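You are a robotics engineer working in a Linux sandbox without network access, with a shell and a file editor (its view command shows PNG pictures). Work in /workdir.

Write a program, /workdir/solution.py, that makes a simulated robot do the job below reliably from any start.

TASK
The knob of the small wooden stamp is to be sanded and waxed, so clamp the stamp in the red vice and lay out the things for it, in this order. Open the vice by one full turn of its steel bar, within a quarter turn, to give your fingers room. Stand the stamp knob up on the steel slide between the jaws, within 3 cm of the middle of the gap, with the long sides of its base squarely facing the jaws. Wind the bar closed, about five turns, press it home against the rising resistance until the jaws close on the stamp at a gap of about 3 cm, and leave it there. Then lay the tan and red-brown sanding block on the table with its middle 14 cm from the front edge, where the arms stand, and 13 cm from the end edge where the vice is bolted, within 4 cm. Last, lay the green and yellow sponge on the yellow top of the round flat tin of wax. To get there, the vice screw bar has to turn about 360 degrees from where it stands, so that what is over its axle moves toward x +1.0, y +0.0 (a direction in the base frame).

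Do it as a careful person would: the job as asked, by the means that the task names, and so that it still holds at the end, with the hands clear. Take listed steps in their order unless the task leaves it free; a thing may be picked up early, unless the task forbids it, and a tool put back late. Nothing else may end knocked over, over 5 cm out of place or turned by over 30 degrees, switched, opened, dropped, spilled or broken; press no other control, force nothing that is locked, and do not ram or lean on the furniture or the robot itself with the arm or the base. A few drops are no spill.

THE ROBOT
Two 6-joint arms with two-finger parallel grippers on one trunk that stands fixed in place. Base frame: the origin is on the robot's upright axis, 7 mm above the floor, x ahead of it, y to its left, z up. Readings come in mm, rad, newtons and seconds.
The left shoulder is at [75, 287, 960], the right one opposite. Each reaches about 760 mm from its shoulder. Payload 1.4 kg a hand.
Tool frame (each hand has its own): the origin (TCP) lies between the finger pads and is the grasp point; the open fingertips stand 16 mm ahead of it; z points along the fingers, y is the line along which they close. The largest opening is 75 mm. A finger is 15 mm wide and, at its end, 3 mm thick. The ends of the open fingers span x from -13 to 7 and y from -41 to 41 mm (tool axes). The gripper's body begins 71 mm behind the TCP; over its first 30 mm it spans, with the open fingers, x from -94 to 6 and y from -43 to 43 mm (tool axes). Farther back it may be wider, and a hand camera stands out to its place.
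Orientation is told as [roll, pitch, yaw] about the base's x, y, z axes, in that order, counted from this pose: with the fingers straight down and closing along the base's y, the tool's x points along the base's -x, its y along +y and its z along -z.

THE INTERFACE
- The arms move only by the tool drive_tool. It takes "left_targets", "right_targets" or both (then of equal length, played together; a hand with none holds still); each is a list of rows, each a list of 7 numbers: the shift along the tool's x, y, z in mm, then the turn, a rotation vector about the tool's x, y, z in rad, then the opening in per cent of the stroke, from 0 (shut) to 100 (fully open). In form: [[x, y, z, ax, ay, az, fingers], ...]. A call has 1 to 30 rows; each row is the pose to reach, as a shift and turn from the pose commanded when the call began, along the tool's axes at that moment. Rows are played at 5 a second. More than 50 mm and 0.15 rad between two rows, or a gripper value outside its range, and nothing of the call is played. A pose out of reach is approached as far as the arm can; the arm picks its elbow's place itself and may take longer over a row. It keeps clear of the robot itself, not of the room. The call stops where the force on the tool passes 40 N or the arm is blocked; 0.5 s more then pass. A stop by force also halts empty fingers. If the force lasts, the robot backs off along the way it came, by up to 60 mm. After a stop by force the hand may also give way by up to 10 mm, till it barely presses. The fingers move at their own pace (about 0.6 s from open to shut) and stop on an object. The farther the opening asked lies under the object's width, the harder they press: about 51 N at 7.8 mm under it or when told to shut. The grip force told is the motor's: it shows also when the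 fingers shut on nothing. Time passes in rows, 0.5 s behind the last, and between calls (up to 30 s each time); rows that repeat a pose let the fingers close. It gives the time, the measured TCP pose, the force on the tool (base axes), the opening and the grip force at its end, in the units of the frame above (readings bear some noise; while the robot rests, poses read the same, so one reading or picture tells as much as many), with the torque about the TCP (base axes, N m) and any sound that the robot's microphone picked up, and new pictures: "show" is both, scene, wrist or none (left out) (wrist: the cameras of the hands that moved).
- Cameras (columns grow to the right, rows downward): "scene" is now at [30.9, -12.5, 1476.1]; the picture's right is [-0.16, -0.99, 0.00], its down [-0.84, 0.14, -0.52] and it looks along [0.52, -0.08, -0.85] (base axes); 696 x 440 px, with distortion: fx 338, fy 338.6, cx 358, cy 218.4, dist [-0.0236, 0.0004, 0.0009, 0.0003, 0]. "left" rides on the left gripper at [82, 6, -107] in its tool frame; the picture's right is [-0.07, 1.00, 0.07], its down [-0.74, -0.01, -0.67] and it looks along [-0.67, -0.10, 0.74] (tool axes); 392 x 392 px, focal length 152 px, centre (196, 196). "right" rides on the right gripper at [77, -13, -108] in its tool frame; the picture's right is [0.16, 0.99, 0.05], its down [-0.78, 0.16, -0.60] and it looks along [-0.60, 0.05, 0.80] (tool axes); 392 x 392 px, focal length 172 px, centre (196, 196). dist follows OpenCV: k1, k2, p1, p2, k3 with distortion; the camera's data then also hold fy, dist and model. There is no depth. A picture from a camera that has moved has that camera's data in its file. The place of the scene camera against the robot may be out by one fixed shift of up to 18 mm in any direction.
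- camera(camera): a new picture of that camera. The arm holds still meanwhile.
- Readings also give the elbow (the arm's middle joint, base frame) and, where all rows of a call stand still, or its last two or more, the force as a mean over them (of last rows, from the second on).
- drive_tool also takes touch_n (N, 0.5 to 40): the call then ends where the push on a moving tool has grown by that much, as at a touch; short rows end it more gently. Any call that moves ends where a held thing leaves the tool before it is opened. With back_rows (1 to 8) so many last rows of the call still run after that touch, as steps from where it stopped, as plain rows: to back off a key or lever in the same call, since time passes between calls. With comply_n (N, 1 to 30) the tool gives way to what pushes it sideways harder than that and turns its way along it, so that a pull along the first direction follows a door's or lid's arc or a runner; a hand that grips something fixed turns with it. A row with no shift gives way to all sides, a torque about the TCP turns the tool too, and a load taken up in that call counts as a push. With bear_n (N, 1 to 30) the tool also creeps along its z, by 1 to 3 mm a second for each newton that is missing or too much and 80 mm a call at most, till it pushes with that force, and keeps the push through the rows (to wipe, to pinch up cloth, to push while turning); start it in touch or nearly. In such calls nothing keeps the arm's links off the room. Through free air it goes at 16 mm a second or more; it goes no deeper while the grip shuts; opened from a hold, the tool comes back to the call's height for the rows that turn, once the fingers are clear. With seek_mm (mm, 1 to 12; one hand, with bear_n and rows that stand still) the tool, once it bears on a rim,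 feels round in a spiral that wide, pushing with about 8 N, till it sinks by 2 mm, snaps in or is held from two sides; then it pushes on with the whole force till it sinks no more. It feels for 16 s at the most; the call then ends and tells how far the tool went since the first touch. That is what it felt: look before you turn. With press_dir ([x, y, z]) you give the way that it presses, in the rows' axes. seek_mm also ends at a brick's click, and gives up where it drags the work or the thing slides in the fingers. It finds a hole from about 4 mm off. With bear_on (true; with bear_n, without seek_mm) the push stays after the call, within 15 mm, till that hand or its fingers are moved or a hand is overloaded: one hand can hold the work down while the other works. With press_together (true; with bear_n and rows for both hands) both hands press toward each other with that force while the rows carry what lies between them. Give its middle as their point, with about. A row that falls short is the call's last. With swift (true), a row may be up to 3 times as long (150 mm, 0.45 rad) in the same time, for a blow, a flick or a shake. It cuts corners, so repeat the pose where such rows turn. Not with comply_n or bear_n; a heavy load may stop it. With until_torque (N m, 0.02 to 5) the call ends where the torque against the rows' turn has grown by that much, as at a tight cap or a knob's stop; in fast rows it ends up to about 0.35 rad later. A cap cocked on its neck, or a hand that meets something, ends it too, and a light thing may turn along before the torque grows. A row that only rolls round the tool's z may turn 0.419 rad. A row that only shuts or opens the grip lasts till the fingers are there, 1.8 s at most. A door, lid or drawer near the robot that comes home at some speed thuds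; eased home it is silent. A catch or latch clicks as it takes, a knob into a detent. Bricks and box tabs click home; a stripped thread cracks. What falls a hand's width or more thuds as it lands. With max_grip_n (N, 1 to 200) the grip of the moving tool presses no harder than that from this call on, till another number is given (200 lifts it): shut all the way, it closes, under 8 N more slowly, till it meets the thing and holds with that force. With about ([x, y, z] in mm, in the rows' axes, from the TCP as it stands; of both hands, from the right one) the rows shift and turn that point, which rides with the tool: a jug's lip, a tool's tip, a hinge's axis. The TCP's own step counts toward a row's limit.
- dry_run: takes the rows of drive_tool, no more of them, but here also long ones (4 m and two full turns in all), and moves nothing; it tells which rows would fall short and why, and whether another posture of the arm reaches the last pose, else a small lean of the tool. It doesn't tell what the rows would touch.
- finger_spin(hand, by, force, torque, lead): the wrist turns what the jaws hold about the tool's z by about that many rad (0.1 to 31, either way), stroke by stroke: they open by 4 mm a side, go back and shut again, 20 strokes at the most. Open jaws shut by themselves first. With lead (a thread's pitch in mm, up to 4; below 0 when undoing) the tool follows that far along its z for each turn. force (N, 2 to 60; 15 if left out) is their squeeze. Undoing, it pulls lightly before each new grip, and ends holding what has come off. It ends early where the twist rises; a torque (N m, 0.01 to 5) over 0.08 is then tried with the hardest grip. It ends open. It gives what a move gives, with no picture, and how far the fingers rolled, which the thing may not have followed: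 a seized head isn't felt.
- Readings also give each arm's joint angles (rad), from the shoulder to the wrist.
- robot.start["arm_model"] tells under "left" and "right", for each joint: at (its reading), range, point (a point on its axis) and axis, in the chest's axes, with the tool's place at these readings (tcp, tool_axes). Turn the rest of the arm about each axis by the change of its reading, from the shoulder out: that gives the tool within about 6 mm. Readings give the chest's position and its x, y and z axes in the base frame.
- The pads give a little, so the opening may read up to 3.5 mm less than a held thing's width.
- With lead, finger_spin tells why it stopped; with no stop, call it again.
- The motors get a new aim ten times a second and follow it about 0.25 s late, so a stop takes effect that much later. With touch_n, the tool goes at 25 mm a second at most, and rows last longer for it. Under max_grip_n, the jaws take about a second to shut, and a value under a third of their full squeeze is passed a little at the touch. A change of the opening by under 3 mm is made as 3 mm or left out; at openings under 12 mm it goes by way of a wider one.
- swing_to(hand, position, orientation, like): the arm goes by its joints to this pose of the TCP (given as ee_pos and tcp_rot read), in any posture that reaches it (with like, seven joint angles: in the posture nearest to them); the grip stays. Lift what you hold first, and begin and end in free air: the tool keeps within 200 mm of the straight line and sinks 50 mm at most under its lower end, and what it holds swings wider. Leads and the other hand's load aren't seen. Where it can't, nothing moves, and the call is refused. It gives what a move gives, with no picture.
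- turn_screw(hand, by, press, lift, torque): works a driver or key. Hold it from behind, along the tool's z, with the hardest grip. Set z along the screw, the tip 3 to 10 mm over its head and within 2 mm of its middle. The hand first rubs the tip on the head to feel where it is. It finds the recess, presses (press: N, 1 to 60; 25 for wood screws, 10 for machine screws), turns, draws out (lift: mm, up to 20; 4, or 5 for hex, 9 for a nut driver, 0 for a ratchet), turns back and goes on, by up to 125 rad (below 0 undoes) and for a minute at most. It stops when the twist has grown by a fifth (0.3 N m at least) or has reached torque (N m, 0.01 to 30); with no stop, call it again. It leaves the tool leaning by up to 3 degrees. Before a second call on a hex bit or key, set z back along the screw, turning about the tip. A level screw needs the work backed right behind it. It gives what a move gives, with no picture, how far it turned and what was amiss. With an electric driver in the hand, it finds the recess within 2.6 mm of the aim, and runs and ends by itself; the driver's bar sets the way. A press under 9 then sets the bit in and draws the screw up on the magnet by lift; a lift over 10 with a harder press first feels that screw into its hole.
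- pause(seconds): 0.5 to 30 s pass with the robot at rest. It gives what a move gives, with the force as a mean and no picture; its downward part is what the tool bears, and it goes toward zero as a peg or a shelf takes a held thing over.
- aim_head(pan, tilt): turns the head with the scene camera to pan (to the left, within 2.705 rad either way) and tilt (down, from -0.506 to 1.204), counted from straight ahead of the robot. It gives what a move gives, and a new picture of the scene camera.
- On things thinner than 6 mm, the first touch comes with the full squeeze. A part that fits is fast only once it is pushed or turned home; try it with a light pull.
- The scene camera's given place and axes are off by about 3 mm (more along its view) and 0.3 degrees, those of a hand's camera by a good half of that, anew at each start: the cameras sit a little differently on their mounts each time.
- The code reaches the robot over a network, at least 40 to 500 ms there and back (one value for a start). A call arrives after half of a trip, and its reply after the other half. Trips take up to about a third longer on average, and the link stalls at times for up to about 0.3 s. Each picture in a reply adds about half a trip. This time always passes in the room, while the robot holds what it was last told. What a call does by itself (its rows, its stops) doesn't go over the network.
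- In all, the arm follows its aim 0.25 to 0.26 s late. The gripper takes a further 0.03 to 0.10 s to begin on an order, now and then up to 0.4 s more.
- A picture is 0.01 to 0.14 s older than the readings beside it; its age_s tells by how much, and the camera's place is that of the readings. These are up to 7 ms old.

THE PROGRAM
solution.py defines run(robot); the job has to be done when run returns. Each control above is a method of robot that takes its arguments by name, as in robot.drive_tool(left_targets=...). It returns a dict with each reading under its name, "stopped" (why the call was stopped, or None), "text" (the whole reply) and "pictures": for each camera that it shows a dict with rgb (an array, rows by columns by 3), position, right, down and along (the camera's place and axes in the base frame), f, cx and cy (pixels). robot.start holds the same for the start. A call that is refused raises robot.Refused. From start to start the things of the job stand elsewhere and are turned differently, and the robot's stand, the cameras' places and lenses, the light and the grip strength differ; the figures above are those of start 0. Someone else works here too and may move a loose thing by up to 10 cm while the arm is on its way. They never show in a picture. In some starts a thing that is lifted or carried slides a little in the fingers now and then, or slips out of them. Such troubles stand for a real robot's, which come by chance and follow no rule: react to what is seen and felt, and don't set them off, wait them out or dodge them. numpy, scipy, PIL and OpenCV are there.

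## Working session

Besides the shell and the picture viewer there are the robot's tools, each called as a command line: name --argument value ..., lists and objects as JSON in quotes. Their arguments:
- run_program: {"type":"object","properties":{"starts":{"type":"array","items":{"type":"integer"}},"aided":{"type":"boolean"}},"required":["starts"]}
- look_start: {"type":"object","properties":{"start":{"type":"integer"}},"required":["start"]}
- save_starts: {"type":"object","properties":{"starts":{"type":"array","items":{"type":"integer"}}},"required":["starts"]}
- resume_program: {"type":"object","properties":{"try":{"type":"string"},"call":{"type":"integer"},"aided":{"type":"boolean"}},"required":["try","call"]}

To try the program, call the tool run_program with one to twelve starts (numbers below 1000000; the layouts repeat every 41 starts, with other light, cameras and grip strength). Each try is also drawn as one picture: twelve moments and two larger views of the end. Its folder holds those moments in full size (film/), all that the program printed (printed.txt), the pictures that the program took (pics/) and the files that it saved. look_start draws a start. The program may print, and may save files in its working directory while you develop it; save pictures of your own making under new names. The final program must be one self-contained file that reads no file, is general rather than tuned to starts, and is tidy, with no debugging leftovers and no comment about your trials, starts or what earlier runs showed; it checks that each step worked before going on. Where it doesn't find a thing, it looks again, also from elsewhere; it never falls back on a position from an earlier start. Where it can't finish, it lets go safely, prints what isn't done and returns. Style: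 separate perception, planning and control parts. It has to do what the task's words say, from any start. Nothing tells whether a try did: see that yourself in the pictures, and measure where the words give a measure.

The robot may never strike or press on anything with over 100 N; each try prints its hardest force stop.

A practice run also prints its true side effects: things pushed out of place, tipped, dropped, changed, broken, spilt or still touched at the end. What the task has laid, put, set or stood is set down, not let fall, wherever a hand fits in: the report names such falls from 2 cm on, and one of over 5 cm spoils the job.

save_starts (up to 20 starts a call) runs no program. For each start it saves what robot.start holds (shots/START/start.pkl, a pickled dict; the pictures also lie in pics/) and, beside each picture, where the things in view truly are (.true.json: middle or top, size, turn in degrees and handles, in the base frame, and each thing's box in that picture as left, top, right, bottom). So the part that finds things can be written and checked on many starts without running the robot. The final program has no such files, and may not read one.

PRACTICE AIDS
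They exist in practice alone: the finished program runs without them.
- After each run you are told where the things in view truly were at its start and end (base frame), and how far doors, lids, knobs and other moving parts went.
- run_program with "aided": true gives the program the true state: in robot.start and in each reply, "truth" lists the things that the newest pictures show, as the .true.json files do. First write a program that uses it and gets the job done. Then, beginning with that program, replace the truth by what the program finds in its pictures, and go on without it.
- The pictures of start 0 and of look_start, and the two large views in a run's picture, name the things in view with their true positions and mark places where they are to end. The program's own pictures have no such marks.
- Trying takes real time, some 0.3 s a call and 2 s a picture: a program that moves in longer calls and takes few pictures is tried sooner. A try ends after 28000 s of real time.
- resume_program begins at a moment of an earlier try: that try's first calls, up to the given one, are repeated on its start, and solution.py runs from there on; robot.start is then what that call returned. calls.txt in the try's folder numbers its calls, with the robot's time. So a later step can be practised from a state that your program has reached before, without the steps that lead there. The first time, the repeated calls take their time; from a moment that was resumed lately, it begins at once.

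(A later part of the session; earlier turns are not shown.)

View /workdir/pics/m0.png

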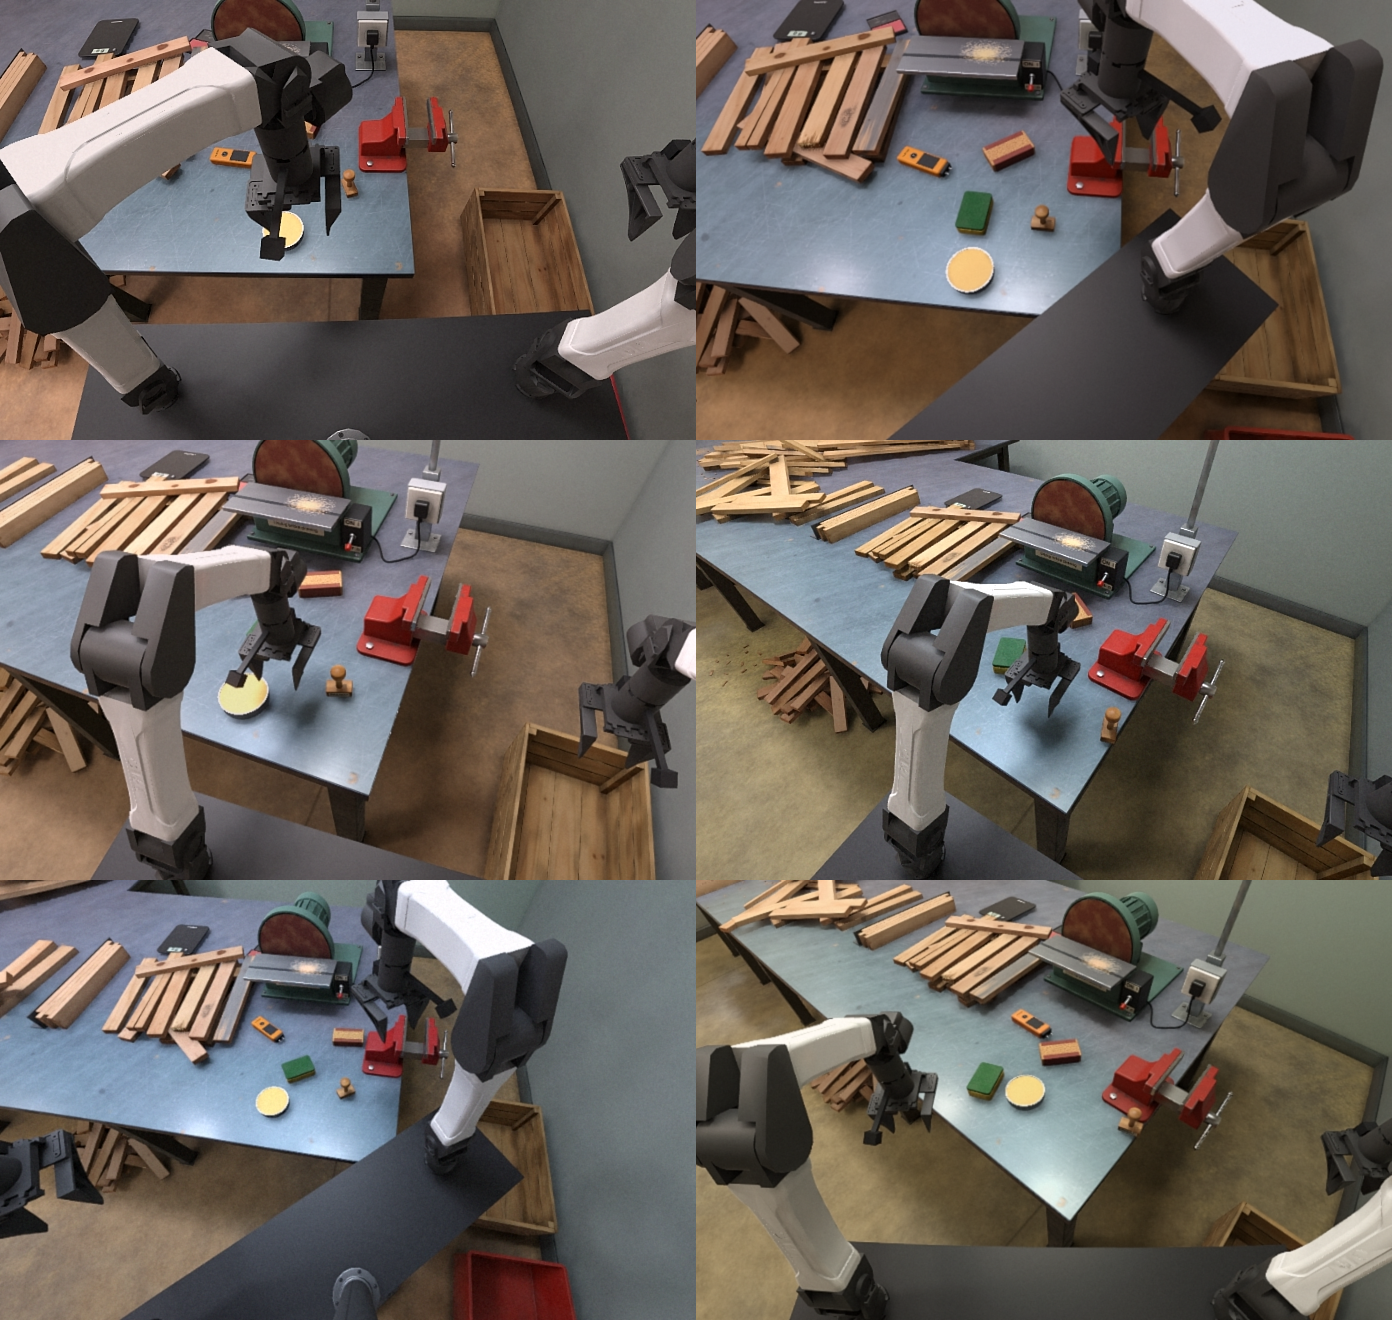

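```bash
cd /workdir; cat > dev/kin.py <<'E'
import numpy as np
from scipy.spatial.transform import Rotation

DOWN = np.diag([-1.0, 1.0, -1.0])
UP = np.array([0.0, 0.0, 1.0])
def unit(v):
    v = np.asarray(v, float)
    return v / np.linalg.norm(v)
def rot(v):
    return Rotation.from_rotvec(v).as_matrix()
def rotvec(R):
    return Rotation.from_matrix(R).as_rotvec()
def from_rpy(rpy):
    return Rotation.from_euler("xyz", rpy).as_matrix() @ DOWN
def to_rpy(R):
    return Rotation.from_matrix(R @ DOWN).as_euler("xyz")
def tool_axes(heading, lean, roll=0.0):
    """lean from straight down toward heading; roll about tool z"""
    return rot([0,0,heading]) @ rot([0,-lean,0]) @ DOWN @ rot([0,0,roll])

class Kin:
    OFFSET, UPPER, FORE, BEND, WRIST, HAND, CRANK = 20.0, 264.0, 252.2, 0.2402, 74.0, 166.7, 44.0
    LOW = np.array([-2.58, -1.535, 0.035, -1.535, -1.535, -2.059])
    HIGH = np.array([2.58, 2.059, 3.054, 1.535, 1.535, 2.059])
    def __init__(self, side):
        self.side = side
        self.base = np.array([60.0, 300.0 if side == "left" else -300.0, 960.0])
    def ik(self, p, R):
        """angles: heading, shoulder, elbow, wrist pitch, wrist yaw (to the left), roll; and spare reach"""
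        w = p - self.HAND * R[:, 2] - self.CRANK * R[:, 0] - self.base
        h = np.arctan2(w[1], w[0])
        out = np.array([np.cos(h), np.sin(h), 0]); n = np.array([-out[1], out[0], 0])
        z = R[:, 2]
        yaw = np.arcsin(np.clip(z @ n, -1, 1))
        pitch = np.arctan2(z @ out, z[2]) % (2*np.pi)
        r = w @ out - self.OFFSET - self.WRIST * np.sin(pitch)
        v = w[2] - self.WRIST * np.cos(pitch)
        d = np.hypot(r, v)
        spare = self.UPPER + self.FORE - d
        e = np.arccos(np.clip((d*d - self.UPPER**2 - self.FORE**2) / (2*self.UPPER*self.FORE), -1, 1))
        s = np.arctan2(r, v) - np.arctan2(self.FORE*np.sin(e), self.UPPER + self.FORE*np.cos(e))
        e += self.BEND
        x0 = out*np.cos(pitch) - UP*np.sin(pitch)
        roll = np.arctan2(np.cross(x0, R[:, 0]) @ z, x0 @ R[:, 0])
        return np.array([h, s, e, pitch - s - e, yaw, roll]), spare
    def frames(self, q):
        R = rot([0,0,q[0]]); p = self.base + R @ [self.OFFSET,0,0]; P=[p]
        R = R @ rot([0,q[1],0]); p = p + R[:,2]*self.UPPER; P.append(p)
        R = R @ rot([0,q[2],0]); p = p + R @ rot([0,-self.BEND,0])[:,2]*self.FORE; P.append(p)
        R = R @ rot([0,q[3],0]); p = p + R[:,2]*self.WRIST; P.append(p)
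        R = R @ rot([-q[4],0,0]) @ rot([0,0,q[5]])
        P.append(p + R @ [self.CRANK,0,self.HAND])
        return P, R
    def fk(self, q):
        P,R=self.frames(q); return P[-1],R
    def from_reading(self, a):
        s = -1 if self.side == "left" else 1
        return np.array([s*a[0], a[1], a[3], a[4], -s*(a[5]-np.pi/2), s*a[6]])
    def margin(self, p, R):
        q, spare = self.ik(p, R)
        return min((q - self.LOW).min(), (self.HIGH - q).min()), spare
E
cat > dev/t1.py <<'E'
from kin import *
import pickle
for s in [0,4,31,39,34]:
    d=pickle.load(open(f'shots/{s}/start.pkl','rb'))
    for side in ['left','right']:
        k=Kin(side); m=d['arm_model'][side]
        # compare with the given model at random angles
        rng=np.random.default_rng(0)
        a=np.array(m['at'])+rng.uniform(-.7,.7,7); a[2]=0
        p=np.array(m['tcp']); R=np.array(m['tool_axes']).T
        for j in range(6,-1,-1):
            if j==2: continue
            Q=rot(unit(m['axis'][j])*(a[j]-m['at'][j])); p=m['point'][j]+Q@(p-m['point'][j]); R=Q@R
        p2,R2=k.fk(k.from_reading(a))
        q=k.from_reading(m['at']); p3,R3=k.fk(q)
        print(s,side,np.round(p+[0,0,960]-p2,1),np.round(rotvec(R@R2.T),3),np.round(p3-d[side+'_ee_pos'],1),np.round(k.ik(p2,R2)[0]-k.from_reading(a),3))
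E
PYTHONPATH=dev python3 dev/t1.py
python3 - <<'E'
import cv2,numpy as np
a=cv2.imread('shots/5/pics/000_scene.png')[120:270,310:510]
b=cv2.imread('shots/11/pics/000_scene.png')[160:310,360:560]
c=cv2.imread('shots/7/pics/000_scene.png')[80:230,300:500]
d=cv2.imread('shots/39/pics/000_scene.png')[140:290,370:570]
cv2.imwrite('pics/z.png',cv2.resize(np.vstack([np.hstack([a,b]),np.hstack([c,d])]),None,fx=3.5,fy=3.5,interpolation=cv2.INTER_CUBIC))
E
```

```text
0 left [-0.2 -0.   0.4] [-0.  0.  0.] [ 0.   0.  -0.5] [ 0. -0.  0. -0.  0.  0.]
0 right [-0.1  0.2  0.3] [ 0.  0. -0.] [-0.4  0.1 -0.4] [-0.  0. -0.  0.  0. -0.]
4 left [-0.2 -0.2  0.3] [-0. -0. -0.] [-0.2  0.1 -0.2] [ 0. -0.  0. -0. -0.  0.]
4 right [-0.1  0.2  0.3] [-0.  0.  0.] [-0.   0.  -0.2] [ 0.  0.  0.  0. -0.  0.]
31 left [-0.2 -0.2  0.2] [ 0. -0. -0.] [-0.  -0.2 -0.4] [ 0.  0. -0.  0.  0.  0.]
31 right [0.1 0.2 0.3] [ 0. -0.  0.] [-0.1  0.2 -0.3] [ 0. -0.  0. -0.  0. -0.]
39 left [-0.3 -0.2  0.4] [-0. -0.  0.] [ 0.1 -0.1 -0.4] [ 0.  0. -0.  0.  0.  0.]
39 right [-0.   0.3  0.3] [-0. -0. -0.] [ 0.  -0.1 -0.4] [ 0. -0.  0. -0.  0. -0.]
34 left [-0.2 -0.1  0.3] [ 0. -0.  0.] [-0.1  0.1 -0.3] [-0. -0.  0. -0.  0. -0.]
34 right [-0.3  0.1  0.3] [-0.  0.  0.] [ 0.1  0.  -0.5] [-0.  0. -0. -0.  0. -0.]
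```

View /workdir/pics/z.png

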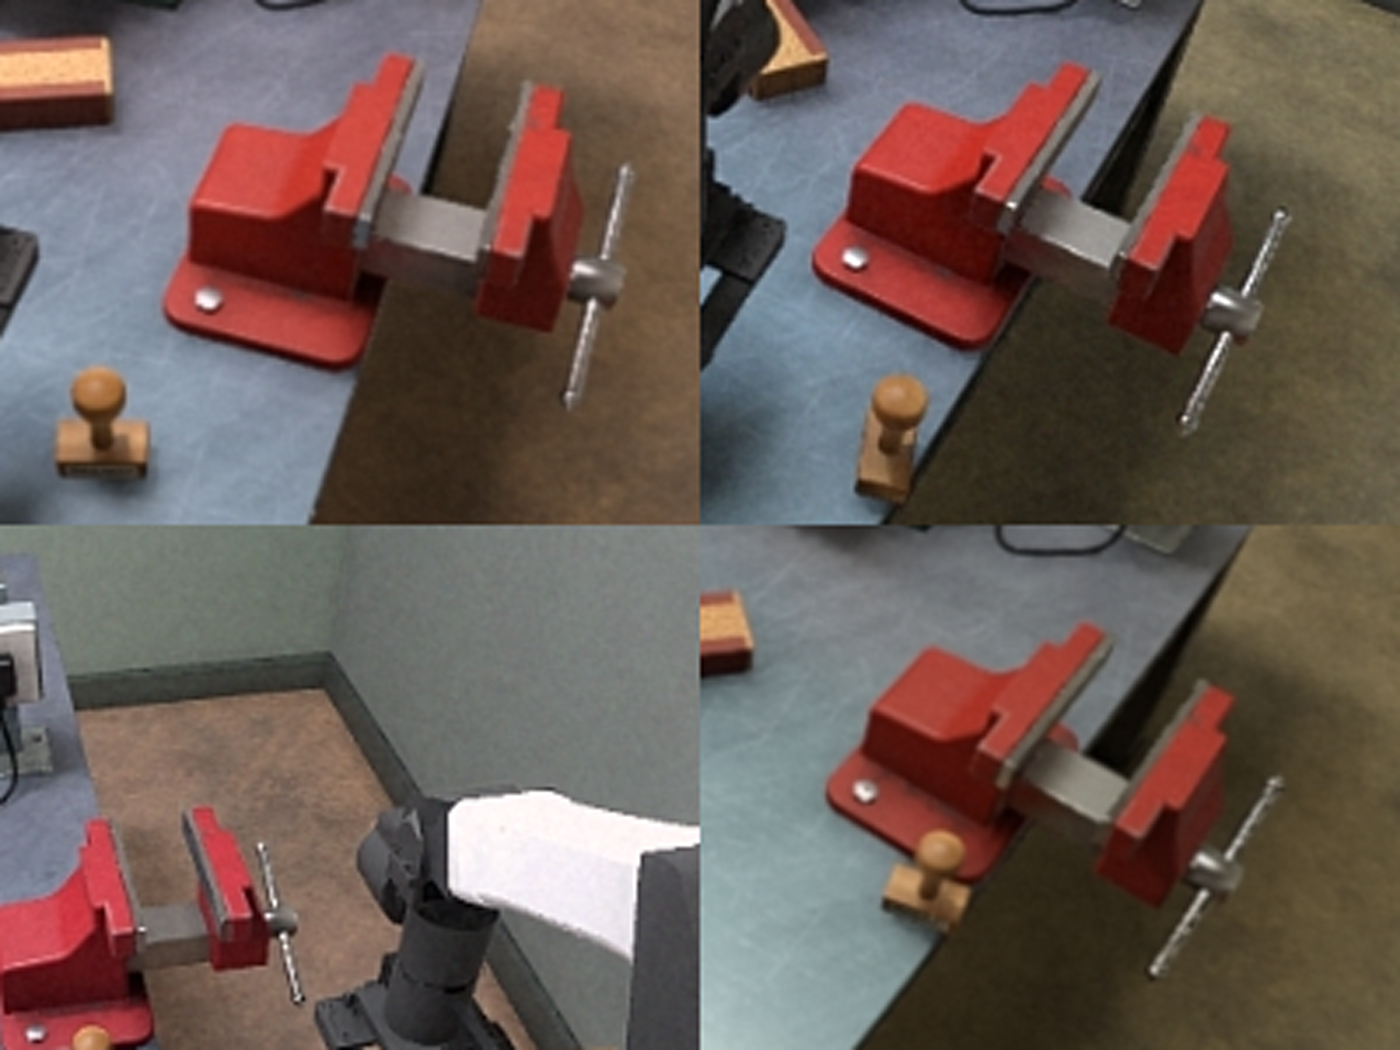

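```bash
cd /workdir; cat > dev/arm0.py <<'E'
import pickle
class Arm:
    def __init__(self, robot, side):
        self.robot, self.side, self.kin = robot, side, Kin(side)
        self.r = robot.start
        self.p, self.R = self.pose()
        self.grip = 100.0
    def pose(self):
        return np.array(self.r[self.side+'_ee_pos']), from_rpy(self.r[self.side+'_tcp_rot'])
    def force(self): return np.array(self.r[self.side+'_wrist_force'])
    def play(self, poses, **kw):
        for i in range(0, len(poses), 30):
            part = poses[i:i+30]
            rows = [[*map(float, self.R.T@(p-self.p)), *map(float, rotvec(self.R.T@R)), self.grip] for p,R in part]
            self.r = self.robot.drive_tool(**{self.side+'_targets': rows}, **kw)
            if self.r['stopped']:
                print('STOP', self.r['text'])
                self.p, self.R = self.pose()
                return False
            self.p, self.R = part[-1]
        return True
    def line(self, p, R=None, step=30, **kw):
        R = self.R if R is None else R; p=np.array(p,float)
        w = rotvec(self.R.T@R)
        n = int(max(np.linalg.norm(p-self.p)/step, np.linalg.norm(w)/0.12))+1
        return self.play([(self.p+(p-self.p)*t, self.R@rot(w*t)) for t in np.arange(1,n+1)/n], **kw)
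    def joint(self, p, R):
        q0,_=self.kin.ik(self.p,self.R); q1,sp=self.kin.ik(np.array(p,float),R)
        print('to',np.round(q1,2),round(sp))
        return self.toq(q1)
    def toq(self,q1):
        q0,_=self.kin.ik(self.p,self.R); q1=np.array(q1)
        n=2
        while True:
            P=[self.kin.fk(q0+(q1-q0)*t) for t in np.arange(n+1)/n]
            if all(np.linalg.norm(a[0]-b[0])<40 and np.linalg.norm(rotvec(a[1].T@b[1]))<.13 for a,b in zip(P,P[1:])): break
            n+=1
        return self.play(P[1:])
    def tell(self,tag=''):
        p,R=self.pose()
        print(tag,self.side,'cmd',np.round(self.p,1),'err',np.round(p-self.p,1),np.round(np.degrees(rotvec(R@self.R.T)),1),'F',self.force(),'w',self.r[self.side+'_gripper_width'])
E
cat > dev/e1.py <<'E'
def run(robot):
    L,Rr=Arm(robot,'left'),Arm(robot,'right')
    log=[]
    def cam(c):
        r=robot.camera(camera=c); log.append(r); return r
    print(robot.start.keys(), [a for a in dir(robot) if a[0]!='_'])
    T={t['name']:t for t in robot.start['truth']} if isinstance(robot.start['truth'],list) else {t['name']:t for t in robot.start['truth']['things']}
    H=np.array(T['vice screw bar']['centre'])
    L.toq([0.7,0.0,1.5,1.3,0,0]); L.tell()
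    print(L.r['text'])
    r=cam('scene'); print(r['text'])
    r=robot.aim_head(pan=0.1,tilt=0.9); log.append(r); print(r['text'])
    d=np.radians
    for off,h,l in [((-60,-60,60),40,50),((-30,-70,0),65,80),((-120,70,100),15,45)]:
        Rr.joint(H+off,tool_axes(d(h),d(l))); Rr.tell()
        cam('right'); cam('scene')
        Rr.grip=0
        Rr.line(Rr.p+[-60,0,80])
    Rr.joint(H+(-30,-70,0),tool_axes(d(60),d(80))); Rr.tell()
    L.joint([450,30,900],tool_axes(d(-45),d(35))); L.tell()
    cam('left'); cam('scene')
    pickle.dump(log,open('log.pkl','wb'))
E
cat dev/kin.py dev/arm0.py dev/e1.py > solution.py
```

```text
(no output)
```

run_program --starts '[0]' --aided true

```text
start 0: the program ran to its end; ended at 26 s after 19 calls; force stops 0; side effects: none; picture: runs/005_start0/film.png
truly, at the start (base frame, mm): vice screw bar middle [629.0, -172.0, 773.0], turned to 3400.0 degrees (shut 0.0, open 200.0); grade stamp middle [474.0, 54.0, 765.0], turned -44.0 degrees; vice jaw middle [627.0, -101.0, 795.0], slid to 53.5 (shut 0.0, open 76.0); sanding block middle [598.0, 148.0, 743.0], turned 102.0 degrees; right front corner of the table top [397.0, 154.0, 729.0], turned -88.0 degrees; scouring sponge middle [482.0, 204.0, 745.0]; tin of table wax middle [319.0, 289.0, 739.0], turned -86.0 degrees
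truly, at the end (base frame, mm): vice screw bar middle [629.0, -172.0, 773.0], turned to 3400.0 degrees (shut 0.0, open 200.0); grade stamp middle [474.0, 54.0, 765.0], turned -44.0 degrees; vice jaw middle [627.0, -101.0, 795.0], slid to 53.5 (shut 0.0, open 76.0); sanding block middle [598.0, 148.0, 743.0], turned 102.0 degrees; right front corner of the table top [397.0, 154.0, 729.0], turned -88.0 degrees; scouring sponge middle [482.0, 204.0, 745.0]; tin of table wax middle [319.0, 289.0, 739.0], turned -86.0 degrees; sander switch middle [825.0, 186.0, 783.0], turned to -22.0 degrees (shut -22.0, open 22.0); disc sander plug middle [922.0, 38.0, 858.0], turned -88.0 degrees; disc sander cord middle [893.0, 79.0, 754.0]
truly, parts that move: vice screw bar turns from 0 (shut) to 200 (open) degrees: 3400 at the start, 3400 to 3400 on the way, 3400 at the end; vice jaw slides from 0 (shut) to 76 (open) mm: 53.5 at the start, 53.5 to 53.5 on the way, 53.5 at the end; sander switch turns from -22 (shut) to 22 (open) degrees: -22 at the start, -22 to -22 on the way, -22 at the end; moisture meter power key slides from 0 (shut) to 1 (open) mm: -0 at the start, -0 to -0 on the way, -0 at the end
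width', 'right_gripper_force', 'right_joint angles', 'right_elbow', 'chest position', 'chest axes', 'head pan, tilt', 'truth', 'pictures', 'arm_model']) ['Refused', 'start']
 left cmd [ 288.9  492.8 1059.6] err [-1.1  0.1 -4.8] [-0.5  0.4  0.1] F [ 0.7 -1.  -1.1] w 74.9
clock: 3.0
left_ee_pos: [287.8, 492.9, 1054.8]
left_tcp_rot: [-0.002, -0.33, 0.703]
left_wrist_force: [0.7, -1.0, -1.1]
left_torque: [0.03, -0.02, 0.05]
left_gripper_width: 74.9
left_gripper_force: 0.1
left_joint angles: [-0.703, 0.002, 0.0, 1.517, 1.292, 1.567, -0.002]
left_elbow: [75.9, 312.9, 1224.0]
right_ee_pos: [267.8, -453.4, 1001.5]
right_tcp_rot: [-0.012, 0.002, -0.002]
right_wrist_force: [-0.7, 1.3, 0.1]
right_torque: [0.0, 0.03, 0.02]
right_gripper_width: 74.9
right_gripper_force: 0.0
right_joint angles: [-0.541, 0.082, 0.0, 1.655, 1.4, 1.581, -0.539]
right_elbow: [96.0, -322.0, 1223.0]
left joints allow a turn about the tool's z of: [2.094, -2.094]
chest position: [-0.1, 0.2, 959.8]
chest axes: [[1.0, 0.0, 0.0], [0.0, 1.0, 0.0], [0.0, 0.0, 1.0]]
head pan, tilt: [-0.162, 1.019]
taken
clock: 4.7
left_ee_pos: [287.5, 493.2, 1054.8]
left_tcp_rot: [-0.002, -0.33, 0.703]
left_wrist_force: [1.5, 0.9, 0.1]
left_torque: [0.02, 0.03, 0.01]
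left_gripper_width: 74.9
left_gripper_force: 0.0
left_joint angles: [-0.705, 0.002, 0.0, 1.517, 1.292, 1.569, -0.002]
left_elbow: [75.9, 312.9, 1224.0]
right_ee_pos: [267.7, -453.4, 1001.5]
right_tcp_rot: [-0.012, 0.002, -0.002]
right_wrist_force: [-0.3, -0.8, 0.4]
right_torque: [-0.02, -0.02, 0.02]
right_gripper_width: 74.9
right_gripper_force: 0.2
right_joint angles: [-0.541, 0.082, 0.0, 1.655, 1.4, 1.581, -0.539]
right_elbow: [96.0, -322.0, 1223.0]
chest position: [-0.1, 0.2, 959.8]
chest axes: [[1.0, 0.0, 0.0], [0.0, 1.0, 0.0], [0.0, 0.0, 1.0]]
head pan, tilt: [0.098, 0.899]
to [ 0.01  0.63  1.79 -0.02  0.51 -0.49] 147
 right cmd [ 569. -232.  833.] err [ 1.5 -2.5  6.9] [-0.2 -0.9 -0.2] F [-2.4 -0.2  2.7] w 74.9
to [-0.18  1.1   1.57 -0.51  1.26 -0.58] 110
 right cmd [ 599. -242.  773.] err [-1.  -0.   2.9] [-0.3  0.4 -0.3] F [-7.1  2.2  4.4] w 0.0
to [ 0.45  0.44  1.88  0.04 -0.13  0.13] 164
 right cmd [ 509. -102.  873.] err [-1.2 -2.  -8.5] [-0.2  0.6  0.1] F [ 1.8 -0.5 -1.6] w 0.0
to [-0.17  1.09  1.67 -0.72  1.18 -0.44] 126
 right cmd [ 599. -242.  773.] err [-7.2 -0.4 -5.6] [0.7 2.  0.2] F [-4.1 -0.8  1.2] w 0.0
to [-0.58  0.44  1.67  0.43 -0.12  0.17] 127
 left cmd [450.  30. 900.] err [1.  0.1 6.2] [-0.2 -0.5  0.3] F [-3.2  1.9  1.6] w 74.9
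```

```bash
cd /workdir; ls runs/005_start0 runs/005_start0/*/; cat runs/005_start0/calls.txt | cut -c1-200 | head -8; cat > dev/mont.py <<'E'
import cv2,sys,numpy as np
def mont(ims,cols,out,scale=1):
    ims=[cv2.imread(i) if isinstance(i,str) else i for i in ims]
    h=max(i.shape[0] for i in ims); w=max(i.shape[1] for i in ims)
    rows=-(-len(ims)//cols); M=np.zeros((h*rows,w*cols,3),np.uint8)
    for k,i in enumerate(ims): M[k//cols*h:k//cols*h+i.shape[0],k%cols*w:k%cols*w+i.shape[1]]=i
    if scale!=1: M=cv2.resize(M,None,fx=scale,fy=scale,interpolation=cv2.INTER_CUBIC if scale>1 else cv2.INTER_AREA)
    cv2.imwrite(out,M)
if __name__=='__main__':
    ims=[cv2.imread(f) for f in sys.argv[3:]]
    ims=[i[::-1,::-1] if i.shape[:2]==(392,392) else i for i in ims]
    mont(ims,int(sys.argv[1]),'pics/m.png',float(sys.argv[2]))
E
python3 dev/mont.py 2 1.7 $(ls runs/005_start0/pics/*_right.png | tail -3) $(ls runs/005_start0/pics/*_left.png | tail -1)
```

```text
runs/005_start0:
calls.txt
film
film.png
log.pkl
pics
printed.txt
solution.py

runs/005_start0/film/:
00_0s.png
01_3s.png
02_3s.png
03_5s.png
04_8s.png
05_12s.png
06_12s.png
07_17s.png
08_25s.png
09_26s.png
10_26s.png
11_26s.png

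runs/005_start0/pics/:
000_left.json
000_left.png
000_right.json
000_right.png
000_scene.json
000_scene.png
002_scene.json
002_scene.png
003_scene.json
003_scene.png
005_right.json
005_right.png
006_scene.json
006_scene.png
009_right.json
009_right.png
010_scene.json
010_scene.png
013_right.json
013_right.png
014_scene.json
014_scene.png
019_left.json
019_left.png
020_scene.json
020_scene.png
1 3.0 s drive_tool
2 3.2 s camera
3 4.7 s aim_head
4 8.0 s drive_tool
5 8.1 s camera
6 8.4 s camera
7 9.9 s drive_tool
8 11.8 s drive_tool
```

View /workdir/runs/005_start0/film.png

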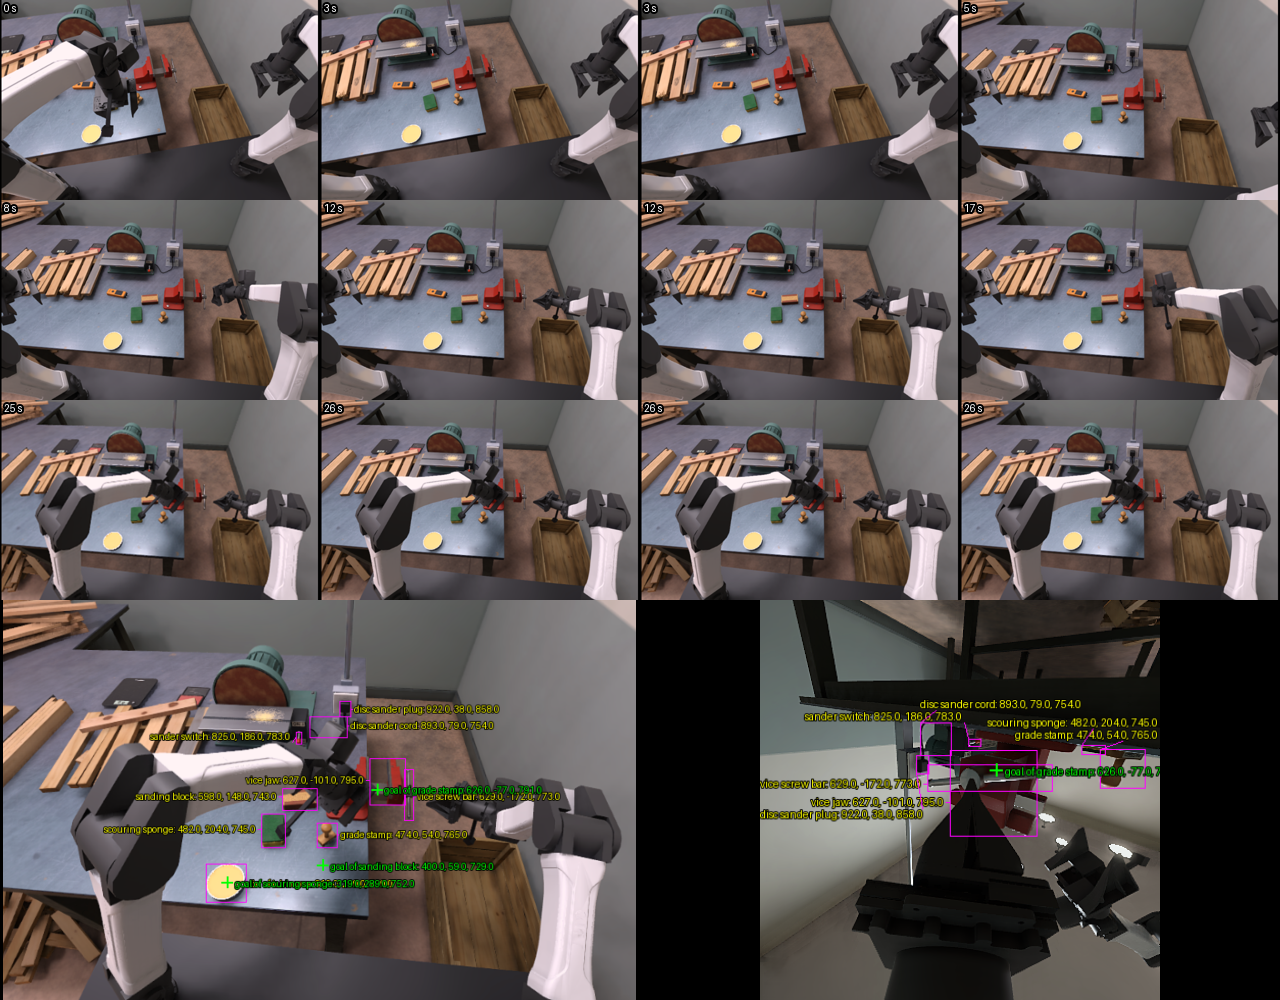

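View /workdir/pics/m.png

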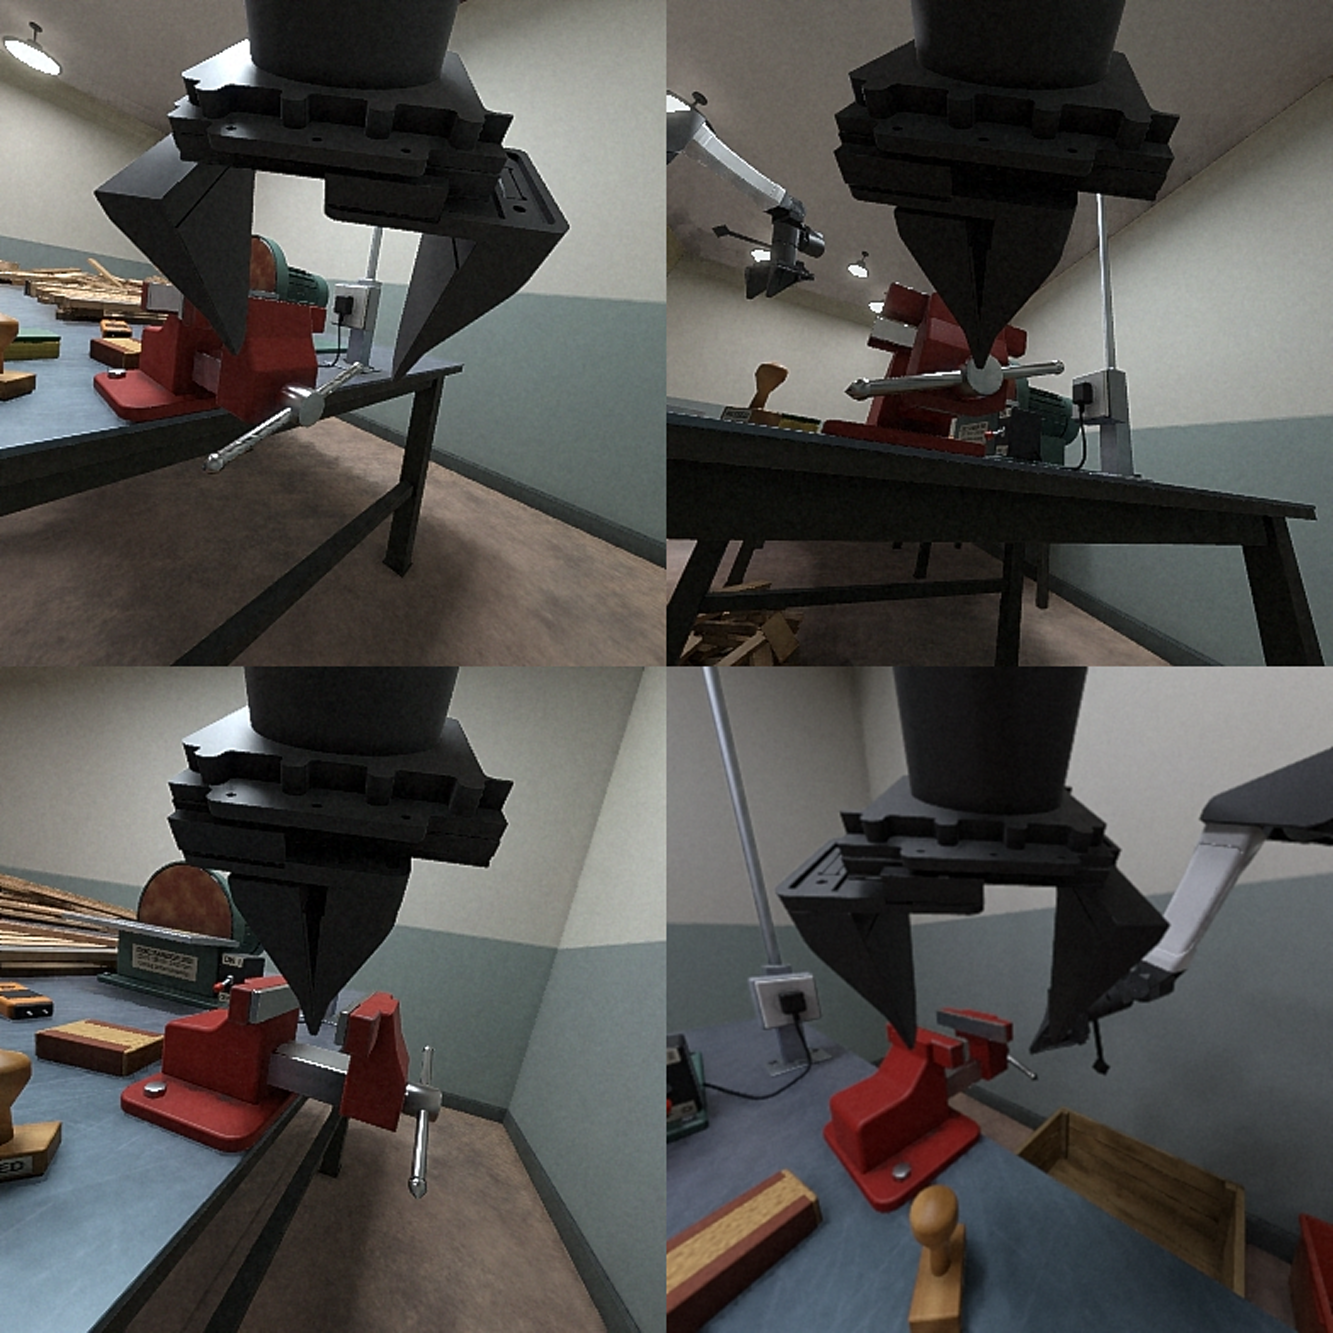

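```bash
cd /workdir; cat > dev/e2.py <<'E'
def TT(r):
    t=r['truth']; t=t if isinstance(t,list) else t['things']
    return {x['name']:x for x in t}
def run(robot):
    L,A=Arm(robot,'left'),Arm(robot,'right')
    log=[]
    T=TT(robot.start); b=T['vice screw bar']
    H=np.array(b['centre']); v=unit(b['axis']); u=np.cross(v,UP); yaw=np.arctan2(u[1],u[0])
    L.toq([0.7,0.0,1.5,1.3,0,0])
    d=np.radians
    A.grip=0
    R=tool_axes(yaw+d(65),d(80))
    TIP=np.array([-3,0,16.])
    def P(phi,r=52,dep=12): return H+r*(-u*np.cos(d(phi))+UP*np.sin(d(phi)))+dep*v-R@TIP
    A.joint(P(-40,dep=-50),R); A.tell()
    A.line(P(-40),step=10,show='both'); A.tell(); log.append(A.r)
    phi=-40
    for k in range(9):
        A.play([(P(phi+9*(i+1),dep=12-5.7*max(0,phi)/360),R) for i in range(5)],**({'show':'wrist'} if k%2 else {})); phi+=45; log.append(A.r)
        A.tell(str(phi)); b=TT(A.r).get('vice screw bar'); print('   ',b and (b['now']-3400,b['centre']))
    A.line(P(phi-40,dep=6)); A.line(P(phi-40,dep=-40)); phi=phi+70; A.line(P(phi,dep=-40)); A.line(P(phi,dep=6),step=10)
    for k in range(12):
        A.play([(P(phi-15*(i+1),dep=12-5.7*phi/360),R) for i in range(6)],**({'show':'wrist'} if k%3==0 else {})); phi-=90; log.append(A.r)
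        A.tell(str(phi)); b=TT(A.r).get('vice screw bar'); print('   ',b and (b['now']-3400,b['centre']))
    pickle.dump(log,open('log.pkl','wb'))
E
cat dev/kin.py dev/arm0.py dev/e2.py > solution.py
```

```text
(no output)
```

run_program --starts '[0]' --aided true

```text
start 0: the program ran to its end; ended at 53 s after 28 calls; force stops 0; side effects: the hand isn't clear of vice screw; picture: runs/006_start0/film.png
truly, at the start (base frame, mm): vice screw bar middle [629.0, -172.0, 773.0], turned to 3400.0 degrees (shut 0.0, open 200.0); grade stamp middle [474.0, 54.0, 765.0], turned -44.0 degrees; vice jaw middle [627.0, -101.0, 795.0], slid to 53.5 (shut 0.0, open 76.0); sanding block middle [598.0, 148.0, 743.0], turned 102.0 degrees; right front corner of the table top [397.0, 154.0, 729.0], turned -88.0 degrees; scouring sponge middle [482.0, 204.0, 745.0]; tin of table wax middle [319.0, 289.0, 739.0], turned -86.0 degrees
truly, at the end (base frame, mm): vice screw bar middle [629.0, -169.0, 773.0], turned to 3225.1 degrees (shut 0.0, open 200.0); grade stamp middle [474.0, 54.0, 765.0], turned -44.0 degrees; vice jaw middle [627.0, -98.0, 795.0], slid to 50.7 (shut 0.0, open 76.0); sanding block middle [598.0, 148.0, 743.0], turned 102.0 degrees; right front corner of the table top [397.0, 154.0, 729.0], turned -88.0 degrees; scouring sponge middle [482.0, 204.0, 745.0]; tin of table wax middle [319.0, 289.0, 739.0], turned -86.0 degrees; disc sander plug middle [922.0, 38.0, 858.0], turned -88.0 degrees; disc sander cord middle [893.0, 79.0, 754.0]; sander switch middle [825.0, 186.0, 783.0], turned to -22.0 degrees (shut -22.0, open 22.0)
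truly, parts that move: vice screw bar turns from 0 (shut) to 200 (open) degrees: 3400 at the start, 3225.1 to 3762.8 on the way, 3225.1 at the end; vice jaw slides from 0 (shut) to 76 (open) mm: 53.5 at the start, 50.7 to 59.2 on the way, 50.7 at the end; sander switch turns from -22 (shut) to 22 (open) degrees: -22 at the start, -22 to -22 on the way, -22 at the end
   (167.5, [629.0, -174.0, 773.0])
185 right cmd [ 674.1 -175.6  768.3] err [-1.8  1.3 17.3] [ 1.4 -0.6  1.6] F [-9.6  0.4  5.4] w 0.0
    (205.80000000000018, [629.0, -175.0, 773.0])
230 right cmd [ 655.7 -176.9  733. ] err [12.1  0.2 29.8] [ 0.4 -5.1  0.8] F [2.3 0.  2.4] w 0.0
    (235.5, [630.0, -175.0, 773.0])
275 right cmd [ 617.8 -178.7  721. ] err [ 19.4 -10.3  16. ] [-1.3 -5.5 -2.5] F [ 6.6 -1.  -1.7] w 0.0
    (276.6999999999998, [630.0, -176.0, 773.0])
320 right cmd [ 582.5 -180.5  739.4] err [ 17.1 -15.1   0. ] [-2.  -2.8 -4.1] F [ 9.  -1.8 -6.1] w 0.0
    (323.5, [630.0, -177.0, 773.0])
365 right cmd [ 570.6 -181.6  777.4] err [  8.2 -15.6 -16.7] [-2.   0.5 -4.5] F [ 3.  -2.4 -3.4] w 0.0
    (362.8000000000002, [630.0, -177.0, 773.0])
345 right cmd [ 572.2 -183.3  759.4] err [ 1.1 -0.5 10.6] [ 0.3 -1.1  0.5] F [-5.6  0.2  4.8] w 0.0
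    (357.1999999999998, [630.0, -177.0, 773.0])
255 right cmd [ 635.8 -180.   722.6] err [-9.9 -0.9  3.3] [1.8 1.4 2.3] F [-10.9  -1.9   5.8] w 0.0
    (269.5, [630.0, -176.0, 773.0])
165 right cmd [ 672.5 -177.5  786.3] err [-15.6  -6.4 -40. ] [ 0.2  6.4 -1.3] F [-1.3 -1.1 -4.4] w 0.0
    (222.5, [629.0, -175.0, 773.0])
75 right cmd [ 608.8 -178.   823.1] err [ 5.7 -5.7 -9.4] [-1.2 -0.3 -2. ] F [ 6.2 -0.6 -3.1] w 0.0
    (191.30000000000018, [629.0, -175.0, 773.0])
-15 right cmd [ 572.  -177.7  759.4] err [ 4.9  0.5 15.6] [ 0.2 -2.9  0.4] F [-4.8 -0.8  5.3] w 0.0
    (181.69999999999982, [629.0, -174.0, 773.0])
-105 right cmd [ 635.7 -174.3  722.6] err [-12.6  -1.4   1.7] [1.9 1.8 2.3] F [-13.7  -1.8   7.2] w 0.0
    (92.5, [629.0, -173.0, 773.0])
-195 right cmd [ 672.4 -171.8  786.3] err [-17.3  -7.8 -42.1] [ 0.1  6.8 -1.2] F [ 4.4 -1.2 -7.7] w 0.0
    (43.5, [629.0, -172.0, 773.0])
-285 right cmd [ 608.7 -172.3  823.1] err [ 6.3 -6.9 -6.2] [-1.1 -0.5 -1.8] F [ 5.3 -0.7 -2.4] w 0.0
    (13.599999999999909, [629.0, -172.0, 773.0])
-375 right cmd [ 571.9 -172.   759.4] err [ 5.6 -1.2 16.9] [ 0.3 -3.   0.4] F [-4.9 -1.1  4.9] w 0.0
    (3.0, [629.0, -172.0, 773.0])
-465 right cmd [ 635.5 -168.6  722.6] err [-12.7  -2.4   0.2] [1.7 2.  1.9] F [-11.5  -2.7   4.6] w 0.0
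    (-87.09999999999991, [629.0, -170.0, 773.0])
-555 right cmd [ 672.2 -166.1  786.3] err [-15.7  -8.1 -43.6] [-0.2  6.8 -1.9] F [ 12.2  -1.8 -12.7] w 0.0
    (-140.4000000000001, [629.0, -169.0, 773.0])
-645 right cmd [ 608.5 -166.6  823.1] err [ 8.5 -5.7 -4.7] [-1.3 -0.9 -2.3] F [ 5.8  0.3 -3.4] w 0.0
    (-174.9000000000001, [629.0, -169.0, 773.0])
```

```bash
cd /workdir; d=$(ls -d runs/* | tail -1); head -22 $d/printed.txt;  python3 dev/mont.py 3 1.1 $(ls $d/pics/*_right.png | tail -9)
```

```text
to [-0.18  1.18  1.58 -0.53  1.28 -0.64] 112
 right cmd [ 584.2 -238.1  739.4] err [ 1.1 -3.2  3. ] [-0.4 -0.1 -0.7] F [-1.3 -0.5  3.6] w 0.0
 right cmd [ 582.4 -176.2  739.4] err [ 4. -9.  6.] [-0.  -0.6 -0.9] F [ 1.2 -3.5  0.4] w 0.0
5 right cmd [ 570.4 -176.5  777.4] err [  0.9 -10.8 -16.8] [-1.   1.9 -2.8] F [ 5.8 -2.5 -7.9] w 0.0
    (16.199999999999818, [629.0, -172.0, 773.0])
50 right cmd [ 588.8 -176.   812.7] err [-18.  -11.2 -35.6] [-0.4  7.  -2.3] F [-9.2 -3.5 -2.1] w 0.0
    (32.69999999999982, [629.0, -172.0, 773.0])
95 right cmd [ 626.8 -175.6  824.6] err [-26.6 -12.  -23.4] [2.2 9.2 0.2] F [-12.3  -4.2   1.6] w 0.0
    (86.19999999999982, [629.0, -173.0, 773.0])
140 right cmd [ 662.1 -175.3  806.2] err [-15.2   0.9   2.2] [2.2 3.9 2.2] F [-9.2 -2.7  5.2] w 0.0
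    (167.5, [629.0, -174.0, 773.0])
185 right cmd [ 674.1 -175.6  768.3] err [-1.8  1.3 17.3] [ 1.4 -0.6  1.6] F [-9.6  0.4  5.4] w 0.0
    (205.80000000000018, [629.0, -175.0, 773.0])
230 right cmd [ 655.7 -176.9  733. ] err [12.1  0.2 29.8] [ 0.4 -5.1  0.8] F [2.3 0.  2.4] w 0.0
    (235.5, [630.0, -175.0, 773.0])
275 right cmd [ 617.8 -178.7  721. ] err [ 19.4 -10.3  16. ] [-1.3 -5.5 -2.5] F [ 6.6 -1.  -1.7] w 0.0
    (276.6999999999998, [630.0, -176.0, 773.0])
320 right cmd [ 582.5 -180.5  739.4] err [ 17.1 -15.1   0. ] [-2.  -2.8 -4.1] F [ 9.  -1.8 -6.1] w 0.0
    (323.5, [630.0, -177.0, 773.0])
365 right cmd [ 570.6 -181.6  777.4] err [  8.2 -15.6 -16.7] [-2.   0.5 -4.5] F [ 3.  -2.4 -3.4] w 0.0
    (362.8000000000002, [630.0, -177.0, 773.0])
345 right cmd [ 572.2 -183.3  759.4] err [ 1.1 -0.5 10.6] [ 0.3 -1.1  0.5] F [-5.6  0.2  4.8] w 0.0
```

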